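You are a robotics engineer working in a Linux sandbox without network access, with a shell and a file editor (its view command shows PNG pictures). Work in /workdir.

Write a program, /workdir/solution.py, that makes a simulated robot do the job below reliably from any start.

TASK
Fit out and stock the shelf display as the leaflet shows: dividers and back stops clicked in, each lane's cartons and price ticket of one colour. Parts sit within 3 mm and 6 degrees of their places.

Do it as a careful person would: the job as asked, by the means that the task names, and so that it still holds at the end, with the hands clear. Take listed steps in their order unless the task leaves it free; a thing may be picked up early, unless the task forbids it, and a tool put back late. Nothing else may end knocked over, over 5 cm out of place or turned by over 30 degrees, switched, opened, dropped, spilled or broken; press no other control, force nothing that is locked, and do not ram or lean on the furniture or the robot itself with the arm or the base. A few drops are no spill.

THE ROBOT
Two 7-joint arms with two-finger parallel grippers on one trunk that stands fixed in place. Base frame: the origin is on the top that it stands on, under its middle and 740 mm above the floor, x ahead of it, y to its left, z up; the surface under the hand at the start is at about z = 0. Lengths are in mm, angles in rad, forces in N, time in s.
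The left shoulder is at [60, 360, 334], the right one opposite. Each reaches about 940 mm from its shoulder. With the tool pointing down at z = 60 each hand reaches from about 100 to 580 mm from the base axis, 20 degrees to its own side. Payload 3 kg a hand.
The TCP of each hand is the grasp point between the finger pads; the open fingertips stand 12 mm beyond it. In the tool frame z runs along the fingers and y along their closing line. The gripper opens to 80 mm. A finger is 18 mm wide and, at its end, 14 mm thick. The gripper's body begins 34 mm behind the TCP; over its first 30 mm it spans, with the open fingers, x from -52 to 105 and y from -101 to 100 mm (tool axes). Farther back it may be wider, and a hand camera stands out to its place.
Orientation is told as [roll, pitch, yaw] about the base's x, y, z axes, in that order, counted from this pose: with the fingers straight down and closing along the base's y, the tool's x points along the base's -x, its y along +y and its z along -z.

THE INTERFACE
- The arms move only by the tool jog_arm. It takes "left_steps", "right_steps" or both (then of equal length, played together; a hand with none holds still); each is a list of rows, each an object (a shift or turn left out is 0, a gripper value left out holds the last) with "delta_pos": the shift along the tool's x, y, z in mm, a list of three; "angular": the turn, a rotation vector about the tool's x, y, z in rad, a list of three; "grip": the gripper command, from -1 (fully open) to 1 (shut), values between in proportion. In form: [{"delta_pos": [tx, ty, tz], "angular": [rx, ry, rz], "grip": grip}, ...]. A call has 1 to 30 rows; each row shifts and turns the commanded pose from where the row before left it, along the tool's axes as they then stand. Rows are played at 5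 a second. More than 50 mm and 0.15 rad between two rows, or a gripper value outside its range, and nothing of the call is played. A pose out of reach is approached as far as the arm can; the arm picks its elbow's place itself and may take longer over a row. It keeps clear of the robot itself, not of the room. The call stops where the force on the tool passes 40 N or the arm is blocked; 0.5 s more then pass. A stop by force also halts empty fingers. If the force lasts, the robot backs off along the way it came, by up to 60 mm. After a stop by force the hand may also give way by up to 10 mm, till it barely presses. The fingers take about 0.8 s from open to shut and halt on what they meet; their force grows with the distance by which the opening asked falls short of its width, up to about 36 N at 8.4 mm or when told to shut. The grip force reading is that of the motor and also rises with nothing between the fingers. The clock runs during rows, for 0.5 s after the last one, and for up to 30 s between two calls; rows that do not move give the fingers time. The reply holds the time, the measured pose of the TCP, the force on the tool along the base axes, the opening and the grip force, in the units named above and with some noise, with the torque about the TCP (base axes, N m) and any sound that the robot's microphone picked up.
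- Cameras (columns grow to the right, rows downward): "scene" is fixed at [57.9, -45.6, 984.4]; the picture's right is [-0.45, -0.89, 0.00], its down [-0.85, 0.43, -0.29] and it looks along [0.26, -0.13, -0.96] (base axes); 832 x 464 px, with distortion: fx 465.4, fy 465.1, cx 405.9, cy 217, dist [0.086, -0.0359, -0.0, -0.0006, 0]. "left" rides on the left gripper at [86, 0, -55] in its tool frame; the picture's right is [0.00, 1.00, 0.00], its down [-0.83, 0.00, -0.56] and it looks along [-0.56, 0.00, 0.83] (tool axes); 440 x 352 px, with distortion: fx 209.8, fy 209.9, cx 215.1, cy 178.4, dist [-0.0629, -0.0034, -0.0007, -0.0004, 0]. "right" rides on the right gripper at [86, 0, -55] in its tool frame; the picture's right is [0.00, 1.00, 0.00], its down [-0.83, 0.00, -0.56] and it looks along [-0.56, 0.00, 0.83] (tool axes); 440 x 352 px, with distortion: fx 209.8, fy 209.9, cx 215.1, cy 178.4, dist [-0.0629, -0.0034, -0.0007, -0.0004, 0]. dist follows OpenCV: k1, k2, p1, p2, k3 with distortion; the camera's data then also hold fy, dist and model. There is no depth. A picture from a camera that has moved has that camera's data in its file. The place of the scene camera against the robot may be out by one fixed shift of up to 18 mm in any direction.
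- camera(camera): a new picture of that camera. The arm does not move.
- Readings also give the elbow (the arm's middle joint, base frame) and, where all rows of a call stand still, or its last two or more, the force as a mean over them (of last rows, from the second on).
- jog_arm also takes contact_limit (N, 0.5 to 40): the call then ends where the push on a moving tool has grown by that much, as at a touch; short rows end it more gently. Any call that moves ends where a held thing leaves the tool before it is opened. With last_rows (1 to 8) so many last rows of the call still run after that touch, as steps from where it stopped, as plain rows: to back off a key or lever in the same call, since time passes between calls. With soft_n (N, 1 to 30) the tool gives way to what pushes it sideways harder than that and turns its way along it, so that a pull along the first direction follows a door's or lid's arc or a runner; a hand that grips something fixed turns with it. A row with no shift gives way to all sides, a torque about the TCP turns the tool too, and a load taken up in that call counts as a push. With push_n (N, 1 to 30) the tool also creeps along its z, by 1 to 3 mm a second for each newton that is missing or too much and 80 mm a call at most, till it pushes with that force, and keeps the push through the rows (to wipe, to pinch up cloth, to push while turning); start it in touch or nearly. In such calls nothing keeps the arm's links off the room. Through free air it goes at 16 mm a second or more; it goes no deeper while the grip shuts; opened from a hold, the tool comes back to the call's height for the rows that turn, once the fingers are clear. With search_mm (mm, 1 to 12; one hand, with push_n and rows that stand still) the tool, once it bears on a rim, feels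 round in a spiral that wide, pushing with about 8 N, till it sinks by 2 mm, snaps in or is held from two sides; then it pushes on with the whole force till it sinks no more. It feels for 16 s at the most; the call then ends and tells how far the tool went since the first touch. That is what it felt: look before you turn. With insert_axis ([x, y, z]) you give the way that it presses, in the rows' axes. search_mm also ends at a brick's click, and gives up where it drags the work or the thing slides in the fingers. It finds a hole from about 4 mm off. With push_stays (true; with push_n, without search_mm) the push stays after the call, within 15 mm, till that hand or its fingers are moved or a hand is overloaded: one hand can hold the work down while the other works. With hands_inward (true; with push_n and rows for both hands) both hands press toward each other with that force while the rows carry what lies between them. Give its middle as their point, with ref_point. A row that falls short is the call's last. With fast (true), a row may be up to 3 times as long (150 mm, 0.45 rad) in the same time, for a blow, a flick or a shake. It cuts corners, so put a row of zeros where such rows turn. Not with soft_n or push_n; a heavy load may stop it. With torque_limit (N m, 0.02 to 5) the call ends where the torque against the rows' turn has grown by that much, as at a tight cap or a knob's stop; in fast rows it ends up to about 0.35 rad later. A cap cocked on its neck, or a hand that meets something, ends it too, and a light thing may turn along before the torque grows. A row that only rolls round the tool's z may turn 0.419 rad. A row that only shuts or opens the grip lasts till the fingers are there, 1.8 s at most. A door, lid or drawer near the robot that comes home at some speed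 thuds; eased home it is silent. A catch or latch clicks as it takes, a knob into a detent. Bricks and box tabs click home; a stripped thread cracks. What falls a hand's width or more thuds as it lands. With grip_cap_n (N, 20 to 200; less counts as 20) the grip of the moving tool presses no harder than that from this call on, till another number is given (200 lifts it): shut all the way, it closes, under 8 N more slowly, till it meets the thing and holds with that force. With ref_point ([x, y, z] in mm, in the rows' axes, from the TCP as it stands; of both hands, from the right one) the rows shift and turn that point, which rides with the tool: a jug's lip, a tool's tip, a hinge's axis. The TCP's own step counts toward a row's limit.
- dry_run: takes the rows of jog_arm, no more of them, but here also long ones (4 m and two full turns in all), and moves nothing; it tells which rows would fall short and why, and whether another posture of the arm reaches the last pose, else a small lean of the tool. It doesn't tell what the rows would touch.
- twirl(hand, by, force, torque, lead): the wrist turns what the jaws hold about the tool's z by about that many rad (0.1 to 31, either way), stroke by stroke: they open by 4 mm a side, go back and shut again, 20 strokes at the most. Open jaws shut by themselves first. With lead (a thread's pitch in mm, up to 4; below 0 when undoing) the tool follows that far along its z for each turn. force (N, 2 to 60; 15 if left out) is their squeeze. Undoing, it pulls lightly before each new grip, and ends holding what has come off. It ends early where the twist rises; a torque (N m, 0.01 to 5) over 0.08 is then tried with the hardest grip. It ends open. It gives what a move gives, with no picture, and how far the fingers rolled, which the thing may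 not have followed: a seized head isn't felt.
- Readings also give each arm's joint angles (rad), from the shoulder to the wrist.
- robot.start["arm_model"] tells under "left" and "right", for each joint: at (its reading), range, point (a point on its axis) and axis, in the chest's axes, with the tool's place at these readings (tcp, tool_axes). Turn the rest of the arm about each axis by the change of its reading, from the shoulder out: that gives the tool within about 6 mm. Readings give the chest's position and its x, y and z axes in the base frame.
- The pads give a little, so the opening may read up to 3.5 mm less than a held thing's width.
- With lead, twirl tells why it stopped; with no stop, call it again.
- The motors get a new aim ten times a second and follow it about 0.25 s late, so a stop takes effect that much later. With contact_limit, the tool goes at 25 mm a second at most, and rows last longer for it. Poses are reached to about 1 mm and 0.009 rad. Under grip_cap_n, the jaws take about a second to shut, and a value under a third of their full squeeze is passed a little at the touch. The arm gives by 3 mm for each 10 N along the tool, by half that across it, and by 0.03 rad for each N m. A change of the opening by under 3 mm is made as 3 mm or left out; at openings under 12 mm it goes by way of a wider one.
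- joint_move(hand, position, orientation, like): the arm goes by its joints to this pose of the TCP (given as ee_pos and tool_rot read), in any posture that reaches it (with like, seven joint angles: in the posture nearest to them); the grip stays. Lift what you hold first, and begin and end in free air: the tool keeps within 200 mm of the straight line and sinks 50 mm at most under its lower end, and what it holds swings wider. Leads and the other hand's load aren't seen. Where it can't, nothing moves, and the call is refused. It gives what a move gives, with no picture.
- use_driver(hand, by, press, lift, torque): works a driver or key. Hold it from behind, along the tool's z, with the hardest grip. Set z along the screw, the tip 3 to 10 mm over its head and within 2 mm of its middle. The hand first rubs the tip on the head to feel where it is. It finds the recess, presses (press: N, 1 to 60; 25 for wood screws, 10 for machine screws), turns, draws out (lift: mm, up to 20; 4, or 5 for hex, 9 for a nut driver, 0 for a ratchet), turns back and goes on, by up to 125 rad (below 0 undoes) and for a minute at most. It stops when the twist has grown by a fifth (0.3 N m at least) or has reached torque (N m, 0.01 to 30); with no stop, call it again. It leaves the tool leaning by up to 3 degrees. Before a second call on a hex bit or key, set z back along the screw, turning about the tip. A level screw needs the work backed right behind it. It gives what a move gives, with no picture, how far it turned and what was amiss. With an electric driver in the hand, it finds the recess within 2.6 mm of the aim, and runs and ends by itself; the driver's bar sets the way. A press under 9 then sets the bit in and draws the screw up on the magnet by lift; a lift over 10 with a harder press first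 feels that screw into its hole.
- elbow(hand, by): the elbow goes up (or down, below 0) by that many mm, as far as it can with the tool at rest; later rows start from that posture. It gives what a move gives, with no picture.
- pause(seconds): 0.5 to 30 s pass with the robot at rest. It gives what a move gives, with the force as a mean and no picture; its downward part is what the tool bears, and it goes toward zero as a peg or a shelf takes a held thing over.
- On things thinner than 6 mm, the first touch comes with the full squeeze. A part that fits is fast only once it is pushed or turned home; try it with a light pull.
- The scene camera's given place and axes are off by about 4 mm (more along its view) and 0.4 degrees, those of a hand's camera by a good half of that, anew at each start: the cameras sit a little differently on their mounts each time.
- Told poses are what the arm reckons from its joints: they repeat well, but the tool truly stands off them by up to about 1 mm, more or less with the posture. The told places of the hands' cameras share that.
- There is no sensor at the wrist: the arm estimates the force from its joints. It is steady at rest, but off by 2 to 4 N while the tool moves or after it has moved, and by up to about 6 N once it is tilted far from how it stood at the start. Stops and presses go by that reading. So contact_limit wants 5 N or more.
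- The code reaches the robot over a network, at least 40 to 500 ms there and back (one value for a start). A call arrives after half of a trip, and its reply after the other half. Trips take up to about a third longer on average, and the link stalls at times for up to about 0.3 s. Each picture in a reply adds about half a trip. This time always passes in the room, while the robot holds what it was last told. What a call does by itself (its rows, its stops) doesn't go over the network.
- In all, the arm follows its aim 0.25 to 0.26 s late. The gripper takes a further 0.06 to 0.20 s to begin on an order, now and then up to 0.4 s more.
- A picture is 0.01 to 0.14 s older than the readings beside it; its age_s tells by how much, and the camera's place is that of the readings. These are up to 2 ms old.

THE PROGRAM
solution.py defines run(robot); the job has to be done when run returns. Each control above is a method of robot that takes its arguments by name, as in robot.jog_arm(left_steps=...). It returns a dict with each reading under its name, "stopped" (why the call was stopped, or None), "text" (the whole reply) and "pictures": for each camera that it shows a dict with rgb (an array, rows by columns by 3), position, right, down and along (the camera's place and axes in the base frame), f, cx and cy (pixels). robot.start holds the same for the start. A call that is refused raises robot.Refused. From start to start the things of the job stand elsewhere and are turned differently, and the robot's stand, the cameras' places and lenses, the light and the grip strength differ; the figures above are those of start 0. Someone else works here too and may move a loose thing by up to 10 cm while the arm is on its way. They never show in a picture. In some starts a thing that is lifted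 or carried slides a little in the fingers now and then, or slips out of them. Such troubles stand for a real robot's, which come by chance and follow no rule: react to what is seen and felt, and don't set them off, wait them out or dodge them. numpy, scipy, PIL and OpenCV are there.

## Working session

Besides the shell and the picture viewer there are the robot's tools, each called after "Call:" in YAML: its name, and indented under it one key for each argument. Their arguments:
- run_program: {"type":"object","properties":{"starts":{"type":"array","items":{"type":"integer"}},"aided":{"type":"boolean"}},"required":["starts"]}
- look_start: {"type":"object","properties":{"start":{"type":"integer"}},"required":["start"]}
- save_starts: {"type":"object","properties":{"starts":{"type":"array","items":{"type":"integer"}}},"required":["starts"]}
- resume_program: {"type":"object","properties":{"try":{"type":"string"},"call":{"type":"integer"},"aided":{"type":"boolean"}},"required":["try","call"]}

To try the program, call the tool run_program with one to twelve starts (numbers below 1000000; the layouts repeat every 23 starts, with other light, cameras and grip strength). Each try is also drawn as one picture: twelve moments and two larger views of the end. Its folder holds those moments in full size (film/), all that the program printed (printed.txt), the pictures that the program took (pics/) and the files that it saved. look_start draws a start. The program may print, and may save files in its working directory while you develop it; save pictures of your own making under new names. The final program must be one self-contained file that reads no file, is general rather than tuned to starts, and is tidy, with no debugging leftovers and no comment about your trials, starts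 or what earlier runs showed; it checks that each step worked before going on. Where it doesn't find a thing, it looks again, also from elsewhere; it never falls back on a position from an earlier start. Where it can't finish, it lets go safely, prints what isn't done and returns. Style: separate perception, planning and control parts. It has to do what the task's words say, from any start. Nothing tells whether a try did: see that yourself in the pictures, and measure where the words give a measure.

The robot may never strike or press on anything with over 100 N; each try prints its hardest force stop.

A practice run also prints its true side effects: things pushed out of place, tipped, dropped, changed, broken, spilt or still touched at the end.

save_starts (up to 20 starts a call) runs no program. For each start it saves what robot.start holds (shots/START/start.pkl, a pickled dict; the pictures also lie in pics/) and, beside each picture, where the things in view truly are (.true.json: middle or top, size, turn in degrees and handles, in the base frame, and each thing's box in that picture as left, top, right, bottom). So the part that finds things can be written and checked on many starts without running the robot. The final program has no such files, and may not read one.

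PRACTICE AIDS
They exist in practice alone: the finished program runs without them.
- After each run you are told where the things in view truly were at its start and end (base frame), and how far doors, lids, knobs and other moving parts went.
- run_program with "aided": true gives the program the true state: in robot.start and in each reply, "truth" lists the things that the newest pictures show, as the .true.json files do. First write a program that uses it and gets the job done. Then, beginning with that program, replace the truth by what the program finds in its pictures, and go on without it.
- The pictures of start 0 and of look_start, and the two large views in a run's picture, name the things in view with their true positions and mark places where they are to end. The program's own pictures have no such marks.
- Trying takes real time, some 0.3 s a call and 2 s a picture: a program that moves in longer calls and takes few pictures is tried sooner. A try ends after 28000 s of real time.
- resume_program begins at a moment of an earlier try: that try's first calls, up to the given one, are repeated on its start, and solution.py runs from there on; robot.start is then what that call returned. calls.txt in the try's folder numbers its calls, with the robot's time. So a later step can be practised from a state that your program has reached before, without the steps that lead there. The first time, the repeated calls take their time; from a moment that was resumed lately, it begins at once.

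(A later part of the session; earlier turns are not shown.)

Call:
resume_program:
  try: "052_start112"
  call: 71

```text
start 112: the program ran to its end; ended at 151 s after 7 calls; force stops 1, the hardest at 72 N; side effects: dp base is still touched; picture: runs/054_start112/film.png
truly, at the start (base frame, mm): display base middle [284.0, -405.0, 14.0], turned 179.0 degrees; front fence middle [205.0, -589.0, 27.0], turned -117.0 degrees; price ticket middle [128.0, -635.0, 23.0], turned -117.0 degrees; descaler carton middle [309.0, -880.0, 40.0], turned 73.0 degrees; descaler carton middle [573.0, -684.0, 40.0], turned -116.0 degrees; front fence middle [171.0, -656.0, 27.0], turned -117.0 degrees; price ticket middle [94.0, -702.0, 23.0], turned -117.0 degrees; drain cleaner carton middle [440.0, -489.0, 40.0], turned -86.0 degrees; drain cleaner carton middle [491.0, -822.0, 40.0], turned 114.0 degrees; front fence middle [137.0, -723.0, 27.0], turned -117.0 degrees; price ticket middle [162.0, -568.0, 23.0], turned -117.0 degrees; cistern block carton middle [447.0, -669.0, 40.0], turned -58.0 degrees; cistern block carton middle [399.0, -593.0, 40.0], turned 91.0 degrees; display header middle [355.0, -173.0, 71.0], turned -105.0 degrees; lane divider middle [223.0, -66.0, 33.0], turned -105.0 degrees; lane divider middle [211.0, -110.0, 33.0], turned -105.0 degrees
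truly, at the end (base frame, mm): display base middle [301.0, -416.0, 14.0], turned 177.0 degrees; front fence middle [205.0, -589.0, 27.0], turned -117.0 degrees; descaler carton middle [309.0, -880.0, 40.0], turned 73.0 degrees; descaler carton middle [573.0, -684.0, 40.0], turned -116.0 degrees; drain cleaner carton middle [490.0, -82.0, 40.0], turned 4.0 degrees; price ticket middle [162.0, -568.0, 23.0], turned -117.0 degrees; cistern block carton middle [399.0, -593.0, 40.0], turned 91.0 degrees; display header middle [355.0, -173.0, 71.0], turned -105.0 degrees; lane divider middle [223.0, -66.0, 33.0], turned -105.0 degrees; lane divider middle [211.0, -110.0, 33.0], turned -105.0 degrees; lane divider middle [199.0, -155.0, 33.0], turned -105.0 degrees; lane divider middle [187.0, -199.0, 33.0], turned -105.0 degrees; back stop middle [194.0, -752.0, 37.0], turned -117.0 degrees; display leaflet middle [605.0, -395.0, 133.0], turned -96.0 degrees; display parts holder middle [181.0, -662.0, 8.0], turned -117.0 degrees; divider holder middle [253.0, -145.0, 12.0], turned -105.0 degrees
144.1 [349.8, -433.5, 20.3] [0.0, 0.005, -1.587] [-0.4, 2.6, 2.7] [-0.16, -0.48, 0.05] [-0.201  0.288  0.168  2.892  0.888 -0.054  0.658] 
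145.1 [350.1, -433.8, 20.2] [-0.004, 0.009, -1.586] [-8.0, 8.2, 6.0] [-0.02, 0.33, 0.08] [-0.182  0.286  0.147  2.89   0.88  -0.044  0.665] 
146.0 [352.6, -437.2, 19.7] [-0.002, 0.005, -1.593] [-5.1, 6.1, 0.1] [-0.14, -0.53, 0.02] [-0.183  0.291  0.138  2.883  0.878 -0.045  0.667] 
147.0 [354.6, -439.4, 19.7] [-0.002, 0.005, -1.597] [-7.2, 7.7, 3.4] [-0.29, 0.09, 0.09] [-0.168  0.293  0.115  2.876  0.869 -0.037  0.67 ] 
147.9 [357.4, -441.9, 19.5] [-0.005, 0.008, -1.602] [-4.0, 4.6, -1.1] [-0.24, 0.06, 0.06] [-0.143  0.293  0.08   2.868  0.855 -0.021  0.682] 
148.9 [360.5, -444.5, 19.8] [-0.003, 0.007, -1.606] [-5.4, 6.9, -0.5] [-0.41, -0.53, 0.04] [-0.133  0.295  0.063  2.861  0.845 -0.014  0.688] 
149.8 [361.9, -445.9, 19.8] [-0.002, 0.005, -1.611] [-6.5, 6.0, -0.2] [-0.18, 0.34, 0.11] [-0.124  0.297  0.051  2.857  0.841 -0.012  0.693] 
151.3 [365.8, -448.9, 19.3] [-0.002, 0.005, -1.616] [1.2, 3.9, 1.0] [-0.34, -0.42, 0.3] [-0.108  0.3    0.026  2.845  0.831 -0.003  0.702] in row 2 (right hand): the force on the tool passed its limit at 72 N (t
```

```bash
cd /workdir && cat src/*.py > solution.py; cat > /tmp/sing3.py <<'E'
import glob,pickle,numpy as np
np.set_printoptions(precision=2,suppress=True,linewidth=200)
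from collections import Counter
C=Counter()
for d in sorted(glob.glob('runs/04[3-9]_*')+glob.glob('runs/05[01]_*')):
    try: L=pickle.load(open(d+'/log.pkl','rb'))
    except Exception: continue
    prev=None
    for n,k,a,r in L:
        h='left' if 'left_steps' in a else 'right' if 'right_steps' in a else None
        if h and prev:
            q=np.array(r[h+'_joint angles']); p=np.array(prev[h+'_joint angles']); st=r['stopped'] or ''
            lim=('push' if 'push_n' in a else 'soft' if 'soft_n' in a else a.get('contact_limit'))
            cross=q[5]*p[5]<0 or abs(q[5])<0.012
            if cross:
                C[lim,bool(st)]+=1
                if st or lim in('push','soft',30.0): print('X',d[5:],n,h,lim,len(a[h+'_steps']),round(r['t']-prev['t'],1),prev[h+'_ee_pos'],r[h+'_ee_pos'],r[h+'_finger_gap'],p[5],q,st[8:20],st[30:75])
            elif st and lim in(12.0,25): print('-',d[5:],n,h,lim,r[h+'_ee_pos'],q,st[30:75])
        prev=r
print(C)
E
python3 /tmp/sing3.py | cut -c1-230
```

```text
- 043_start52 94 right 25 [241.5, 182.3, 80.2] [ 0.85  0.52  0.38  2.12 -0.35  0.56 -1.61]  the held thing left the tool; the commanded 
- 043_start52 154 right 25 [244.6, 183.8, 83.2] [0.92 0.53 0.28 2.05 0.17 0.68 1.07]  the held thing left the tool; the commanded 
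- 043_start52 960 left 25 [390.8, 154.4, 155.4] [ 0.46 -0.12  0.1   2.76  0.03  0.51 -1.07] the held thing left the tool; the commanded p
- 043_start53 166 left 12.0 [323.5, -73.2, 113.4] [ 0.33  0.3   0.63  2.51 -0.09  0.18 -0.57]  the held thing left the tool; the commanded 
X 043_start53 547 right 30.0 20 4.9 [251.6, -406.8, 21.7] [275.9, -430.8, 21.7] 23.8 0.014 [-0.1   0.3   0.1   2.82  2.15 -0.04  0.94]  
- 043_start54 93 left 12.0 [357.4, -176.0, 213.8] [ 0.74  0.32  0.39  2.02 -0.52  0.79 -1.6 ] the held thing left the tool; the commanded p
- 043_start55 705 right 25 [469.9, -509.3, 104.5] [ 0.    0.15 -0.42  2.69 -0.74  0.11  1.27]  the held thing left the tool; the commanded 
- 044_start62 66 right 12.0 [349.9, -54.6, 129.6] [ 0.53  0.03  0.28  2.66 -0.02  0.45 -0.78] : the held thing left the tool; the commanded
- 044_start62 102 right 12.0 [565.3, -479.2, 29.2] [-0.01  0.51 -0.17  2.33  0.38  0.26 -2.16]  the force on the tool changed by as much as 
- 044_start62 119 right 12.0 [564.9, -479.9, 45.3] [ 0.03  0.47 -0.22  2.34  0.36  0.28 -2.15]  the force on the tool changed by as much as 
- 044_start62 146 right 12.0 [565.0, -477.1, 16.4] [-0.08  0.54 -0.1   2.31  0.39  0.24 -2.19]  the force on the tool changed by as much as 
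- 044_start62 165 right 12.0 [564.4, -436.7, 17.8] [ 0.11  0.54 -0.21  2.31  0.31  0.31  1.2 ]  the force on the tool changed by as much as 
- 044_start63 61 left 25 [311.9, 3.0, 80.0] [ 0.84  0.22  0.11  2.6  -0.07  0.32 -2.08] the held thing left the tool; the commanded p
- 044_start70 110 left 12.0 [317.5, -159.6, 196.7] [ 0.3   0.39  0.84  2.08 -0.4   0.84 -3.36] the held thing left the tool; the commanded p
- 044_start70 809 left 12.0 [286.2, -58.9, 113.7] [ 1.18  0.2  -0.06  2.49  1.96  0.3  -2.37]  the held thing left the tool; the commanded 
- 044_start75 325 left 25 [269.4, -386.6, 69.2] [ 0.71  1.27  0.95  1.2  -1.04  1.01 -2.96] the held thing left the tool; the commanded p
X 049_start71 817 right 8.0 16 2.0 [209.9, -140.8, 41.0] [209.9, -140.6, 33.1] 47.6 -0.003 [ 2.35  0.59 -1.06  2.74 -2.42  0.01 -2.46] in row 6 (ri  the force on the tool changed by as much as 
- 049_start76 253 right 12.0 [423.7, -1.6, 118.6] [0.4  0.45 0.29 2.05 0.22 1.09 0.55] : the held thing left the tool; the commanded
X 049_start77 866 right 8.0 16 2.0 [262.9, -216.3, 49.2] [262.6, -216.3, 41.4] 47.4 -0.031 [ 1.44  0.28 -0.45  2.8   2.4   0.    1.69] in row 6 (ri  the force on the tool changed by as much as 
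- 050_start84 848 right 12.0 [431.2, -70.8, 29.3] [ 0.45  0.44  0.18  2.45 -0.    0.27  1.41] : the force on the tool changed by as much as
- 050_start89 473 right 25 [169.3, -661.8, 72.4] [-0.79  0.18 -0.53  2.67  0.58  0.83  0.2 ]  the held thing left the tool; the commanded 
- 051_start101 226 right 12.0 [390.7, -381.2, 83.3] [-0.35  0.07  0.14  2.77  0.87  0.66  0.48]  the force on the tool changed by as much as 
- 051_start101 243 right 12.0 [390.6, -380.6, 82.9] [ 0.27  0.09 -0.47  2.76  0.93  0.7   0.44] : the force on the tool changed by as much as
- 051_start101 958 left 25 [393.1, -43.8, 153.3] [ 0.99  0.21 -0.1   2.31  0.03  0.62 -0.72] the held thing left the tool; the commanded p
- 051_start95 94 right 25 [277.1, 261.8, 80.0] [ 0.78  0.76  0.5   1.75 -0.5   0.76 -1.7 ]  the held thing left the tool; the commanded 
X 051_start99 480 right 30.0 20 1.6 [251.5, -406.9, 21.1] [254.3, -409.1, 21.5] 23.8 0.01 [ 0.09  0.29 -0.01  2.85  2.34  0.    0.85] in row 4 (ri  the force on the tool passed its limit at 40
X 051_start99 481 right 30.0 15 2.0 [254.3, -409.1, 21.5] [261.4, -414.6, 21.7] 23.8 0.003 [ 0.03  0.3   0.02  2.84  2.28 -0.01  0.87] in row 6 (ri  the force on the tool passed its limit at 40
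X 051_start99 482 right soft 3 1.3 [261.4, -414.6, 21.7] [261.0, -414.5, 21.6] 23.8 -0.009 [ 0.02  0.3   0.03  2.84  2.27 -0.01  0.88]  
Counter({(8.0, False): 72, (None, False): 49, (12.0, False): 35, (25, False): 30, (16.0, False): 7, (8.0, True): 2, (30.0, True): 2, (30.0, False): 1, ('soft', False): 1})
```

```bash
cd /workdir && cat > /tmp/probe.py <<'E'


def run(robot):
    np.set_printoptions(precision=3, suppress=True, linewidth=200)
    rig = Rig.__new__(Rig); rig.robot, rig.reply, rig.snaps = robot, robot.start, 0
    rig.aim = {h: rig.tool(h) for h in HANDS}
    def show(t=""): print(t, rig.reply["t"], rig.reply["right_ee_pos"], rig.reply["right_force"], rig.joints("right"), (rig.reply["stopped"] or "")[8:80])
    show(); start = rig.tool("right")
    path = [moved(start, np.array([46, -47, 0, 0, 0, -0.1]) * k / 10) for k in range(1, 11)]
    q = rig.joints("right"); out = []
    for t in path: q = follow("right", q, t)[0]; out.append(q[5])
    print("predicted", np.array(out))
    rig.set_fingers("right", 48)
    for by in (-5, -5):
        rig.reply = robot.elbow(hand="right", by=by); show("elbow"); print(rig.reply["right_elbow"], rig.reply["text"].splitlines()[-1][:150])
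    q = rig.joints("right"); out = []
    for t in path: q = follow("right", q, t)[0]; out.append(q[5])
    print("predicted", np.array(out))
    rig.set_fingers("right", 0)
    for t in path:
        if abs(rig.joints("right")[5]) < 0.04: break
        ok = rig.jog("right", t, step=3, contact_limit=20); show()
        if not ok: break
E
cat src/*.py /tmp/probe.py > solution.py
```

```text
(no output)
```

Call:
resume_program:
  try: "052_start112"
  call: 71

```text
start 112: the program ran to its end; ended at 150 s after 5 calls; force stops 1, the hardest at 40 N; side effects: dp base is still touched; picture: runs/055_start112/film.png
truly, at the start (base frame, mm): display base middle [284.0, -405.0, 14.0], turned 179.0 degrees; front fence middle [205.0, -589.0, 27.0], turned -117.0 degrees; price ticket middle [128.0, -635.0, 23.0], turned -117.0 degrees; descaler carton middle [309.0, -880.0, 40.0], turned 73.0 degrees; descaler carton middle [573.0, -684.0, 40.0], turned -116.0 degrees; front fence middle [171.0, -656.0, 27.0], turned -117.0 degrees; price ticket middle [94.0, -702.0, 23.0], turned -117.0 degrees; drain cleaner carton middle [440.0, -489.0, 40.0], turned -86.0 degrees; drain cleaner carton middle [491.0, -822.0, 40.0], turned 114.0 degrees; front fence middle [137.0, -723.0, 27.0], turned -117.0 degrees; price ticket middle [162.0, -568.0, 23.0], turned -117.0 degrees; cistern block carton middle [447.0, -669.0, 40.0], turned -58.0 degrees; cistern block carton middle [399.0, -593.0, 40.0], turned 91.0 degrees; display header middle [355.0, -173.0, 71.0], turned -105.0 degrees; lane divider middle [223.0, -66.0, 33.0], turned -105.0 degrees; lane divider middle [211.0, -110.0, 33.0], turned -105.0 degrees
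truly, at the end (base frame, mm): display base middle [285.0, -406.0, 14.0], turned 179.0 degrees; descaler carton middle [309.0, -880.0, 40.0], turned 73.0 degrees; descaler carton middle [573.0, -684.0, 40.0], turned -116.0 degrees; drain cleaner carton middle [490.0, -82.0, 40.0], turned 4.0 degrees; price ticket middle [162.0, -568.0, 23.0], turned -117.0 degrees; cistern block carton middle [447.0, -669.0, 40.0], turned -58.0 degrees; cistern block carton middle [399.0, -593.0, 40.0], turned 91.0 degrees; display header middle [355.0, -173.0, 71.0], turned -105.0 degrees; lane divider middle [223.0, -66.0, 33.0], turned -105.0 degrees; lane divider middle [211.0, -110.0, 33.0], turned -105.0 degrees; lane divider middle [199.0, -155.0, 33.0], turned -105.0 degrees; lane divider middle [187.0, -199.0, 33.0], turned -105.0 degrees; back stop middle [194.0, -752.0, 37.0], turned -117.0 degrees; display leaflet middle [605.0, -395.0, 133.0], turned -96.0 degrees; display parts holder middle [181.0, -662.0, 8.0], turned -117.0 degrees; divider holder middle [253.0, -145.0, 12.0], turned -105.0 degrees
 144.1 [349.8, -433.5, 20.3] [-0.4, 2.6, 2.7] [-0.201  0.288  0.168  2.892  0.888 -0.054  0.658] 
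predicted [-0.039 -0.024 -0.01   0.004  0.017  0.03   0.043  0.056  0.068  0.08 ]
elbow 145.9 [349.8, -433.5, 20.2] [0.5, 1.8, 2.0] [-0.201  0.288  0.168  2.892  0.888 -0.054  0.658] 
[227.1, -379.8, 614.1] head pan, tilt: [-0.66, 1.031]
elbow 146.8 [349.8, -433.5, 20.2] [0.4, 1.9, 2.0] [-0.201  0.288  0.168  2.892  0.888 -0.054  0.658] 
[227.1, -379.8, 614.1] head pan, tilt: [-0.66, 1.031]
predicted [-0.039 -0.024 -0.01   0.004  0.017  0.03   0.043  0.056  0.068  0.08 ]
 149.5 [351.2, -435.8, 19.8] [1.8, -0.1, 1.6] [-0.185  0.29   0.145  2.887  0.88  -0.044  0.663] in row 3 (right hand): the force on the tool passed its limit at 40 N (t
```

```bash
cd /workdir && cat src/*.py > solution.py; cat dev/simall.py | head -70; sed -n 150,200p src/d_models.py; grep -n "^class Kind" -A32 src/d_models.py; cat > /tmp/dr.py <<'E'
import glob,pickle,numpy as np
for d in sorted(glob.glob('runs/04[3-9]_*')+glob.glob('runs/05[01]_*'),key=lambda d:int(d.split('start')[-1])%23):
    try: L=pickle.load(open(d+'/log.pkl','rb'))
    except Exception: continue
    prev=None
    for n,k,a,r in L:
        h='left' if 'left_steps' in a else 'right' if 'right_steps' in a else None
        if h and a.get('contact_limit')==30 and len(a[h+'_steps'])>4: print(int(d.split('start')[-1])%23,d[5:],n,h,prev[h+'_ee_pos'][:2],r[h+'_ee_pos'][:2],r[h+'_finger_gap'],prev[h+'_joint angles'][5],r[h+'_joint angles'][5])
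        prev=r
E
python3 /tmp/dr.py
```

```text
exec(open('dev/load.py').read())
seed=int(sys.argv[1])
for n in map(int,sys.argv[2:]):
    W=layout(n); t=time.time(); out=[]; rng=np.random.default_rng(seed*100+n); drags_=0
    def nz(T,s,a): return moved(T,np.array([*rng.normal(0,s,2),0,0,0,rng.normal(0,a)]))
    for b in list(W.boards): W.move(b,nz(W.boards[b],.7,.004))
    for p in W.parts:
        if p.is_loose(): p.pose=nz(p.pose,.7,.015)
    W.right+=rng.normal(0,3); W.ahead+=rng.normal(0,3)
    for step in STEPS:
        may=True
        for _ in range(25):
            seats=W.open_seats(step)
            if not seats: break
            e=early_drag(W) if may and drags_<6 else None
            c=e or next_carry(W,seats) or freeing_drag(W,seats) or rescue(W,seats)
            drags_+=bool(e); may=bool(e)
            if not c: out.append('NONE:'+step[0].kind.name); break
            g=c.take.grasp
            if c.slide: W.move(c.source.board,c.slide[-1]); out.append('drag-'+c.source.board.name)
            else:
                if not c.target.seat or c.cost>12: out.append('%s%s%.0f'%(c.source.part.kind.name[:3],'*' if g.span!=g.width else '',c.cost))
                W.note(c.source.part,c.target.where,c.target.seat); c.source.part.moves+=1
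    print(n,round(time.time()-t),' '.join(out),flush=True)
FENCE = Kind("fence", (44, 3, 38), 10, ("white",), outline=fence_outline, sides=(rot_x(QUARTER),))
CARTON = Kind("carton", (50, 34, 80), 0, LANE_COLOURS, sides=(rot_x(QUARTER), rot_y(QUARTER)), heading=(55, 73, 23))
TICKET = Kind("ticket", (48, 3, 30), 7, LANE_COLOURS, outline=ticket_outline, sides=(rot_x(QUARTER), rot_x(-QUARTER)))
HEADER = Kind("header", (200, 4, 125), 21, ("yellow",), sides=(rot_x(QUARTER),))


@dataclass(eq=False)
class Board:
    """A flat thing that parts stand on; its plate is the first of its boxes.

    `stands` are the kinds and poses of the parts that come in its clips, and `handles` those of pairs of walls by which
    it can be gripped. It may be slid by `leeway` mm from where it stood."""
    name: str
    boxes: Boxes
    stands: list
    handles: list = ()
    leeway: float = 0.0

    def __post_init__(self):
        self.plate, self.height = self.boxes[:1], 2 * self.boxes.half[0, 2]


def holder_boxes(plate, clips):
    return Boxes.spanning((*plate, 0, BOARD), *[(*clip, BOARD, BOARD + CLIP_HEIGHT) for clip in clips])


def wall_pairs(name, size, spots, floor, yaw=0.0):
    kind = Kind(name, size, 0, ("dark",))
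    return [(kind, flat_pose(x, y, yaw, floor)) for x, y in spots]


BASE_EDGES, BASE_BOXES = base_model()
BASE_BULK = Boxes.spanning((-113, 113, -98, 98, 0, PLATE + 10), (-105, 105, 80, 92, 0, PLATE + 21))
BASE = Board("base", BASE_BOXES, [],
             wall_pairs("header's slot", (18, 11, 21), [(x, HEADER_ROW) for x in LANES], PLATE)
             + wall_pairs("stop's seat", (18, 43, 6), [(x, STOP_ROW - 7) for x in LANES], PLATE, QUARTER)
             + wall_pairs("front slots", (18, 34, 7), [(x, (FENCE_ROW + TICKET_ROW) / 2) for x in LANES], PLATE), 85.0)
RACK_COLUMNS, TRAY_COLUMNS = (-69, -23, 23, 69), (-75, 0, 75)
RACK = Board("rack", holder_boxes((-103, 103, -80, 166), [(x - 10, x + 10, 149, 161) for x in (-74, 74)]
                                  + [(x - 7, x + 7, y - 8, y + 8) for x in RACK_COLUMNS for y in (-52, 52)]),
             [(DIVIDER, pose((x, 0, BOARD))) for x in RACK_COLUMNS] + [(HEADER, pose((0, 155, BOARD)))])
TRAY_CLIPS = [(x, y) for y in (0, -48) for x in TRAY_COLUMNS]
TRAY = Board("tray", holder_boxes((-113, 113, -70, 93), [(x - 13, x + 13, y - 5, y + 5) for x, y in TRAY_CLIPS]),
             [(TICKET if y else FENCE, pose((x, y, BOARD))) for x, y in TRAY_CLIPS],
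             wall_pairs("tray's clip", (26, 10, CLIP_HEIGHT), TRAY_CLIPS, BOARD), 42.0)
TRAY_STOPS = [pose((x, 66, BOARD)) for x in TRAY_COLUMNS]
LEAFLET_SHEET = pose(turn=rot_x(np.pi / 3))
LEAFLET_PLAN = (61.5, 140.5, 13, 81.5)
LEAFLET_EDGES, LEAFLET_BOXES = leaflet_model()
LEAFLET_TILES = Boxes.spanning(*[(x, x + 54, y, y + 62, -6, 0) for x in range(-216, 216, 54)
                                 for y in range(-8, 300, 62)]).at(LEAFLET_SHEET)
84:class Kind:
85-    """A kind of part. `outline` gives its edges for a colour, and `sides` the turns that lay it on its other faces.
86-
87-    `heading` gives the heights between which it bears more print than near its foot, and a size that no print passes."""
88-
89-    def __init__(self, name, size, rim, colours, boxes=None, outline=None, sides=(), heading=None, clicks=False):
90-        self.name, self.size, self.rim, self.colours, self.clicks = name, np.array(size, float), rim, colours, clicks
91-        self.middle, self.heading = self.size[2] / 2 * Z, heading
92-        self.upside_down = pose(2 * self.middle, rot_y(np.pi))
93-        self.boxes = boxes or Boxes(self.middle, self.size / 2)
94-        self.edges = {colour: outline(colour) if outline else block_outline(size, colour) for colour in colours}
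95-        self.skin = self.boxes.skin(4.0 if max(size) < 100 else 8.0)
96-        self.likenesses = [np.eye(4)] if boxes else [np.eye(4), HALF_TURN]
97-        self.rests = [np.eye(4)]
98-        for turn in sides:
99-            lying = pose(-turn @ self.middle, turn)
100-            self.rests.append(shifted(lying, -self.boxes.at(lying).corners()[..., 2].min() * Z))
101-
102-    def rest_of(self, where):
103-        """The rest that is most like a pose, but for a turn about the vertical and for the part's symmetries."""
104-        rests = [rest @ like for rest in self.rests for like in self.likenesses]
105-        return max(rests, key=lambda rest: rest[2, :3] @ where[2, :3])
106-
107-
108-def block_outline(size, colour):
109-    x, y, z = np.array(size) / (2, 2, 1) - BLEED * np.array([1, size[1] > 10, 1])
110-    low = BLEED * (size[1] < 10)
111-    return Edges.prism([(-y, low), (y, low), (y, z), (-y, z)], x, colour, 2.5 if x < 50 else 5)
112-
113-
114-def stop_outline(colour):
115-    return (Edges.prism([(-17, 0), (17, 0), (17, 6), (-13, 6), (-13, 58), (-17, 58)], 18, colour, 2.0)
116-            + Edges.prism([(-13, 6), (13, 6), (-13, 37.5)], 1.7, colour, 3.0))
3 049_start72 35 left [239.9, -90.5] [225.2, -99.1] 33.7 0.319 0.323
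3 051_start95 38 left [243.6, -90.9] [229.6, -98.3] 33.8 0.312 0.321
5 043_start51 40 left [298.6, -98.4] [313.9, -80.5] 33.8 0.628 0.602
5 049_start74 39 left [298.3, -98.6] [314.1, -81.1] 33.6 0.62 0.6
5 051_start97 39 left [298.4, -98.0] [314.8, -80.5] 33.7 0.614 0.604
7 043_start53 547 right [251.6, -406.8] [275.9, -430.8] 23.8 0.014 -0.037
7 049_start76 452 right [252.8, -407.1] [275.7, -419.4] 24.0 -0.003 -0.059
7 051_start99 480 right [251.5, -406.9] [254.3, -409.1] 23.8 0.01 0.003
7 051_start99 481 right [254.3, -409.1] [261.4, -414.6] 23.8 0.003 -0.009
8 049_start77 39 left [332.4, -239.1] [381.3, -209.8] 42.6 0.646 0.641
8 043_start54 39 left [332.5, -239.6] [380.8, -210.4] 42.6 0.609 0.604
8 051_start100 41 left [332.2, -239.9] [381.8, -210.9] 42.7 0.616 0.606
9 049_start78 41 left [331.9, -339.6] [393.8, -303.4] 42.7 0.894 0.878
9 043_start55 42 left [331.5, -339.8] [393.2, -303.5] 42.7 0.902 0.871
9 051_start101 42 left [332.3, -339.6] [394.1, -302.5] 42.8 0.897 0.866
10 043_start56 41 left [274.6, -323.8] [282.7, -321.5] 33.7 0.981 0.99
10 049_start79 41 left [274.0, -323.5] [281.6, -321.8] 33.8 0.953 0.962
11 044_start57 299 right [276.0, -397.0] [283.0, -423.0] 9.9 -0.047 -0.101
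11 049_start80 295 right [275.2, -396.5] [282.5, -422.1] 9.8 -0.049 -0.094
14 044_start60 34 right [167.9, 52.2] [195.5, 24.7] 10.6 0.232 0.195
14 050_start83 32 right [168.0, 52.1] [197.0, 23.3] 10.9 0.229 0.192
15 044_start61 69 left [331.7, -339.4] [396.1, -339.5] 42.7 0.871 0.986
15 050_start84 70 left [332.8, -340.2] [397.7, -340.4] 42.8 0.89 1.004
16 044_start62 36 left [183.3, -117.3] [255.9, -136.6] 10.9 0.318 0.38
16 050_start85 36 left [182.8, -117.9] [256.5, -136.8] 10.8 0.326 0.386
16 050_start85 95 left [319.8, -134.7] [316.0, -145.0] 10.8 0.438 0.454
17 044_start63 41 left [365.7, -309.7] [420.8, -276.9] 42.6 0.955 0.937
17 050_start86 41 left [364.8, -310.1] [419.9, -277.4] 42.7 0.942 0.93
19 050_start88 533 right [262.5, -402.2] [292.2, -419.2] 24.0 -0.021 -0.099
20 043_start66 73 left [219.3, -328.1] [275.5, -361.4] 33.7 0.916 1.037
20 050_start89 72 right [349.7, -433.1] [396.5, -479.9] 42.5 1.194 1.239
```

```bash
cd /workdir; wc -l src/*.py; cat src/f_motion.py
```

```text
   218 src/a_geometry.py
   144 src/b_robot.py
   345 src/c_edges.py
   222 src/d_models.py
   303 src/e_finding.py
   205 src/e_workplace.py
   261 src/e_zwatch.py
   161 src/f_motion.py
   276 src/g_grasps.py
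   250 src/g_routes.py
   217 src/g_tasks.py
   106 src/h_rig.py
   142 src/i_arms.py
   352 src/k_handler.py
   147 src/l_job.py
  3349 total


# =============================================================================
# PLANNING: postures and ways through free space
# =============================================================================

PARKED = np.array([0.0, -0.9, 0.0, 2.0, 0.0, 1.2, 0.0])
JOINT_SWEEP = np.array([800.0, 800, 550, 600, 280, 280, 130])
WALL_PLAY = np.array([0, 0, 40, 40, 40, 12, 12, 0])  # for each link; the robot may put its elbow elsewhere than asked
SELF_PAIRS = ((0, 5), (0, 6), (0, 7), (1, 5), (1, 6), (1, 7), (2, 5), (2, 6), (2, 7), (3, 7))


class Space:
    """The room as one arm meets it, with the other arm at rest and, maybe, a load in the hand."""

    def __init__(self, hand, obstacles, other_joints, load=None):
        self.hand, self.load = hand, load
        self.obstacles = obstacles + TRUNK
        self.radius, self.link = SPHERES[:, 3], SPHERE_LINK
        if load is not None:
            self.radius = np.concatenate([self.radius, load[:, 3]])
            self.link = np.concatenate([self.link, [HAND_LINK] * len(load)])
        is_wall = np.append(obstacles.half[:, 2] > TALLEST, np.zeros(len(TRUNK)))
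        self.keep_off = (self.radius[:, None] + np.outer(WALL_PLAY[self.link], is_wall)).astype(np.float32)
        self.other = sphere_places(other_hand(hand), other_joints)
        self.pairs = np.nonzero(sum(np.outer(self.link == a, self.link == b) for a, b in SELF_PAIRS))

    def clearance(self, joints, near_work=False):
        """Least distance for each posture. Near the work, the room of the hand itself is judged elsewhere."""
        places = sphere_places(self.hand, np.atleast_2d(joints), self.load)
        spared = (self.link == HAND_LINK) & near_work
        outer = (self.link >= 2) & ~spared
        room = (self.obstacles.distance(places[:, outer]) - self.keep_off[outer]).min((1, 2))
        i, j = self.pairs
        own = np.linalg.norm(places[:, i] - places[:, j], axis=-1) - self.radius[i] - self.radius[j]
        own[:, (self.link[i] == 0) & spared[j]] = np.inf
        square = (places ** 2).sum(-1)[..., None] - 2 * places @ self.other.T + (self.other ** 2).sum(-1)
        other = np.sqrt(np.maximum(square, 0)) - self.radius[:, None] - SPHERES[:, 3]
        other[:, np.outer(spared, np.isin(SPHERE_LINK, (0, HAND_LINK)))] = np.inf
        return np.minimum(room, np.minimum(own.min(-1), other.min((1, 2)) - 12.0))

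    def line_is_free(self, a, b, margins):
        """Whether the straight way between two postures keeps the wanted room; less is asked near its ends."""
        length = np.linalg.norm((b - a) * JOINT_SWEEP)
        share = np.linspace(0, 1, int(length / 22) + 2)
        wanted = np.minimum(margins[1], np.minimum(margins[0] + 0.1 * share * length,
                                                   margins[2] + 0.1 * (1 - share) * length))
        for some in (slice(None, None, 6), slice(None)):
            if (self.clearance(a + share[some, None] * (b - a)) < wanted[some] - 0.5).any():
                return False
        return True

    def way(self, start, goal, rng, margin):
        """Postures that lead from start to goal by free straight lines, or None."""
        ends = np.minimum(self.clearance([start, goal]) - 2.0, margin)

        def free(a, b):
            at = [ends[0] if q is start else ends[1] if q is goal else margin for q in (a, b)]
            return self.line_is_free(a, b, (at[0], margin, at[1]))

        if free(start, goal):
            return [goal]
        for rise in (60, 130, 220):
            raised = [follow(self.hand, q, shifted(tool_pose(self.hand, q), rise * Z))[0] for q in (start, goal)]
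            chain = [start] + raised + [goal]
            if limit_margin(np.array(raised)).min() > 0.03 and all(map(free, chain, chain[1:])):
                return self._shortened(chain, free)[1:]
        chain = self._grow_trees(start, goal, free, rng)
        return chain and self._shortened(chain, free)[1:]

    @staticmethod
    def _shortened(chain, free):
        short, at = [chain[0]], 0
        while at < len(chain) - 1:
            at = next(k for k in range(len(chain) - 1, at, -1) if k == at + 1 or free(chain[at], chain[k]))
            short.append(chain[at])
        return short

    @staticmethod
    def _grow_trees(start, goal, free, rng):
        """Grows a random tree from either end till the two meet."""
        trees = [[(start, None)], [(goal, None)]]

        def nearest(tree, q):
            return int(np.argmin([np.linalg.norm((node - q) * JOINT_SWEEP) for node, _ in tree]))

        def trail(tree, k):
            return [] if k is None else trail(tree, tree[k][1]) + [tree[k][0]]

        for turn in range(500):
            mine, theirs = trees[turn % 2], trees[1 - turn % 2]
            aim = start + rng.random() * (goal - start) + rng.normal(size=7) * (0.35 + turn / 400)
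            aim = np.clip(aim, JOINT_LOW + 0.08, JOINT_HIGH - 0.08)
            k = nearest(mine, aim)
            step = aim - mine[k][0]
            node = mine[k][0] + step * min(1.0, 450 / np.linalg.norm(step * JOINT_SWEEP))
            if not free(mine[k][0], node):
                continue
            mine.append((node, k))
            k = nearest(theirs, node)
            if free(node, theirs[k][0]):
                chain = trail(mine, len(mine) - 1) + trail(theirs, k)[::-1]
                return chain[::-1] if turn % 2 else chain
        return None

    def viewing_postures(self, camera, mount):
        """Postures that give the hand's camera a pose without the arm itself standing in its view, and their costs."""
        joints, cost = self.rated_postures([camera @ inverse(mount)], margin=15)
        arm = (0 < SPHERE_LINK) & (SPHERE_LINK < HAND_LINK - 1)
        sight = free_sight(camera[:3, 3], camera[:3, 2], sphere_places(self.hand, joints)[:, arm], SPHERES[arm, 3] + 10)
        good = (cost < 4) & np.isinf(sight)
        return joints[good], cost[good]

    def rated_postures(self, tools, near_work=False, margin=8.0, start=None):
        """Postures at the last tool pose, and their costs, in which the arm has followed all the poses; best first."""
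        joints = postures(self.hand, tools[0]) if start is None else start
        joints = joints[np.abs(joints[:, 2]) < 1.6]
        cost = np.zeros(len(joints))
        for k, tool in enumerate(tools):
            if k and len(joints):
                joints, reached = follow(self.hand, joints, tool)
                keep = reached & (limit_margin(joints) > 0.04) & (np.abs(joints[:, 2]) < 1.7)
                joints, cost = joints[keep], cost[keep]
            if not len(joints):
                break
            room = self.clearance(joints, near_work)
            cost = np.maximum(cost, posture_cost(self.hand, joints) + 3 * np.exp(-np.maximum(room, 0) / 20))
            joints, cost = joints[room > margin], cost[room > margin]
        order = np.argsort(cost)
        return joints[order], cost[order]


def spheres_round(boxes):
    """Small spheres (x, y, z, radius) spread over the boxes."""
    points = [middle + grid_of(*[np.linspace(-h, h, int(h / 22) + 2) if h > 5 else [0.0] for h in half]) @ axes.T
              for middle, half, axes in zip(boxes.middle, boxes.half, boxes.axes)]
    return np.pad(np.vstack(points), ((0, 0), (0, 1)), constant_values=9.0)


def other_hand(hand):
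    return HANDS[1 - HANDS.index(hand)]


def posture_cost(hand, joints):
    """Low for an upright elbow, far from joint limits and from stretched or singular postures."""
    agility = np.linalg.svd(jacobian(hand, link_frames(hand, joints)), compute_uv=False)[:, -1]
    return (0.25 * joints[:, 2] ** 2 + 0.12 * joints[:, 4] ** 2 + 0.1 * joints[:, 0] ** 2
            + 3 * np.exp(-limit_margin(joints) / 0.12) + 4 * np.exp(-agility / 0.07))


def camera_pose(eye, heading, tilt):
    """A camera that looks down, tilted toward a heading, with the fingers on that side."""
    return pose(eye, rot_z(heading) @ rot_y(-tilt) @ np.array([[0.0, 1, 0], [1, 0, 0], [0, 0, -1]]))


def cameras_round(point, distance, heading, tilts):
    """Camera poses that show a point clear of the fingers, those that face it along the heading first."""
    for stretch, swing in ((1, 0), (1.15, 0.8), (1.15, -0.8), (1.45, 0)):
        for turn, tilt in itertools.product((0, 0.35, -0.35, 0.7, -0.7), tilts):
            back = rot_z(heading + turn) @ rot_y(-tilt + 0.1) @ Z
            yield camera_pose(point + stretch * distance * back, heading + turn + swing, tilt)
```

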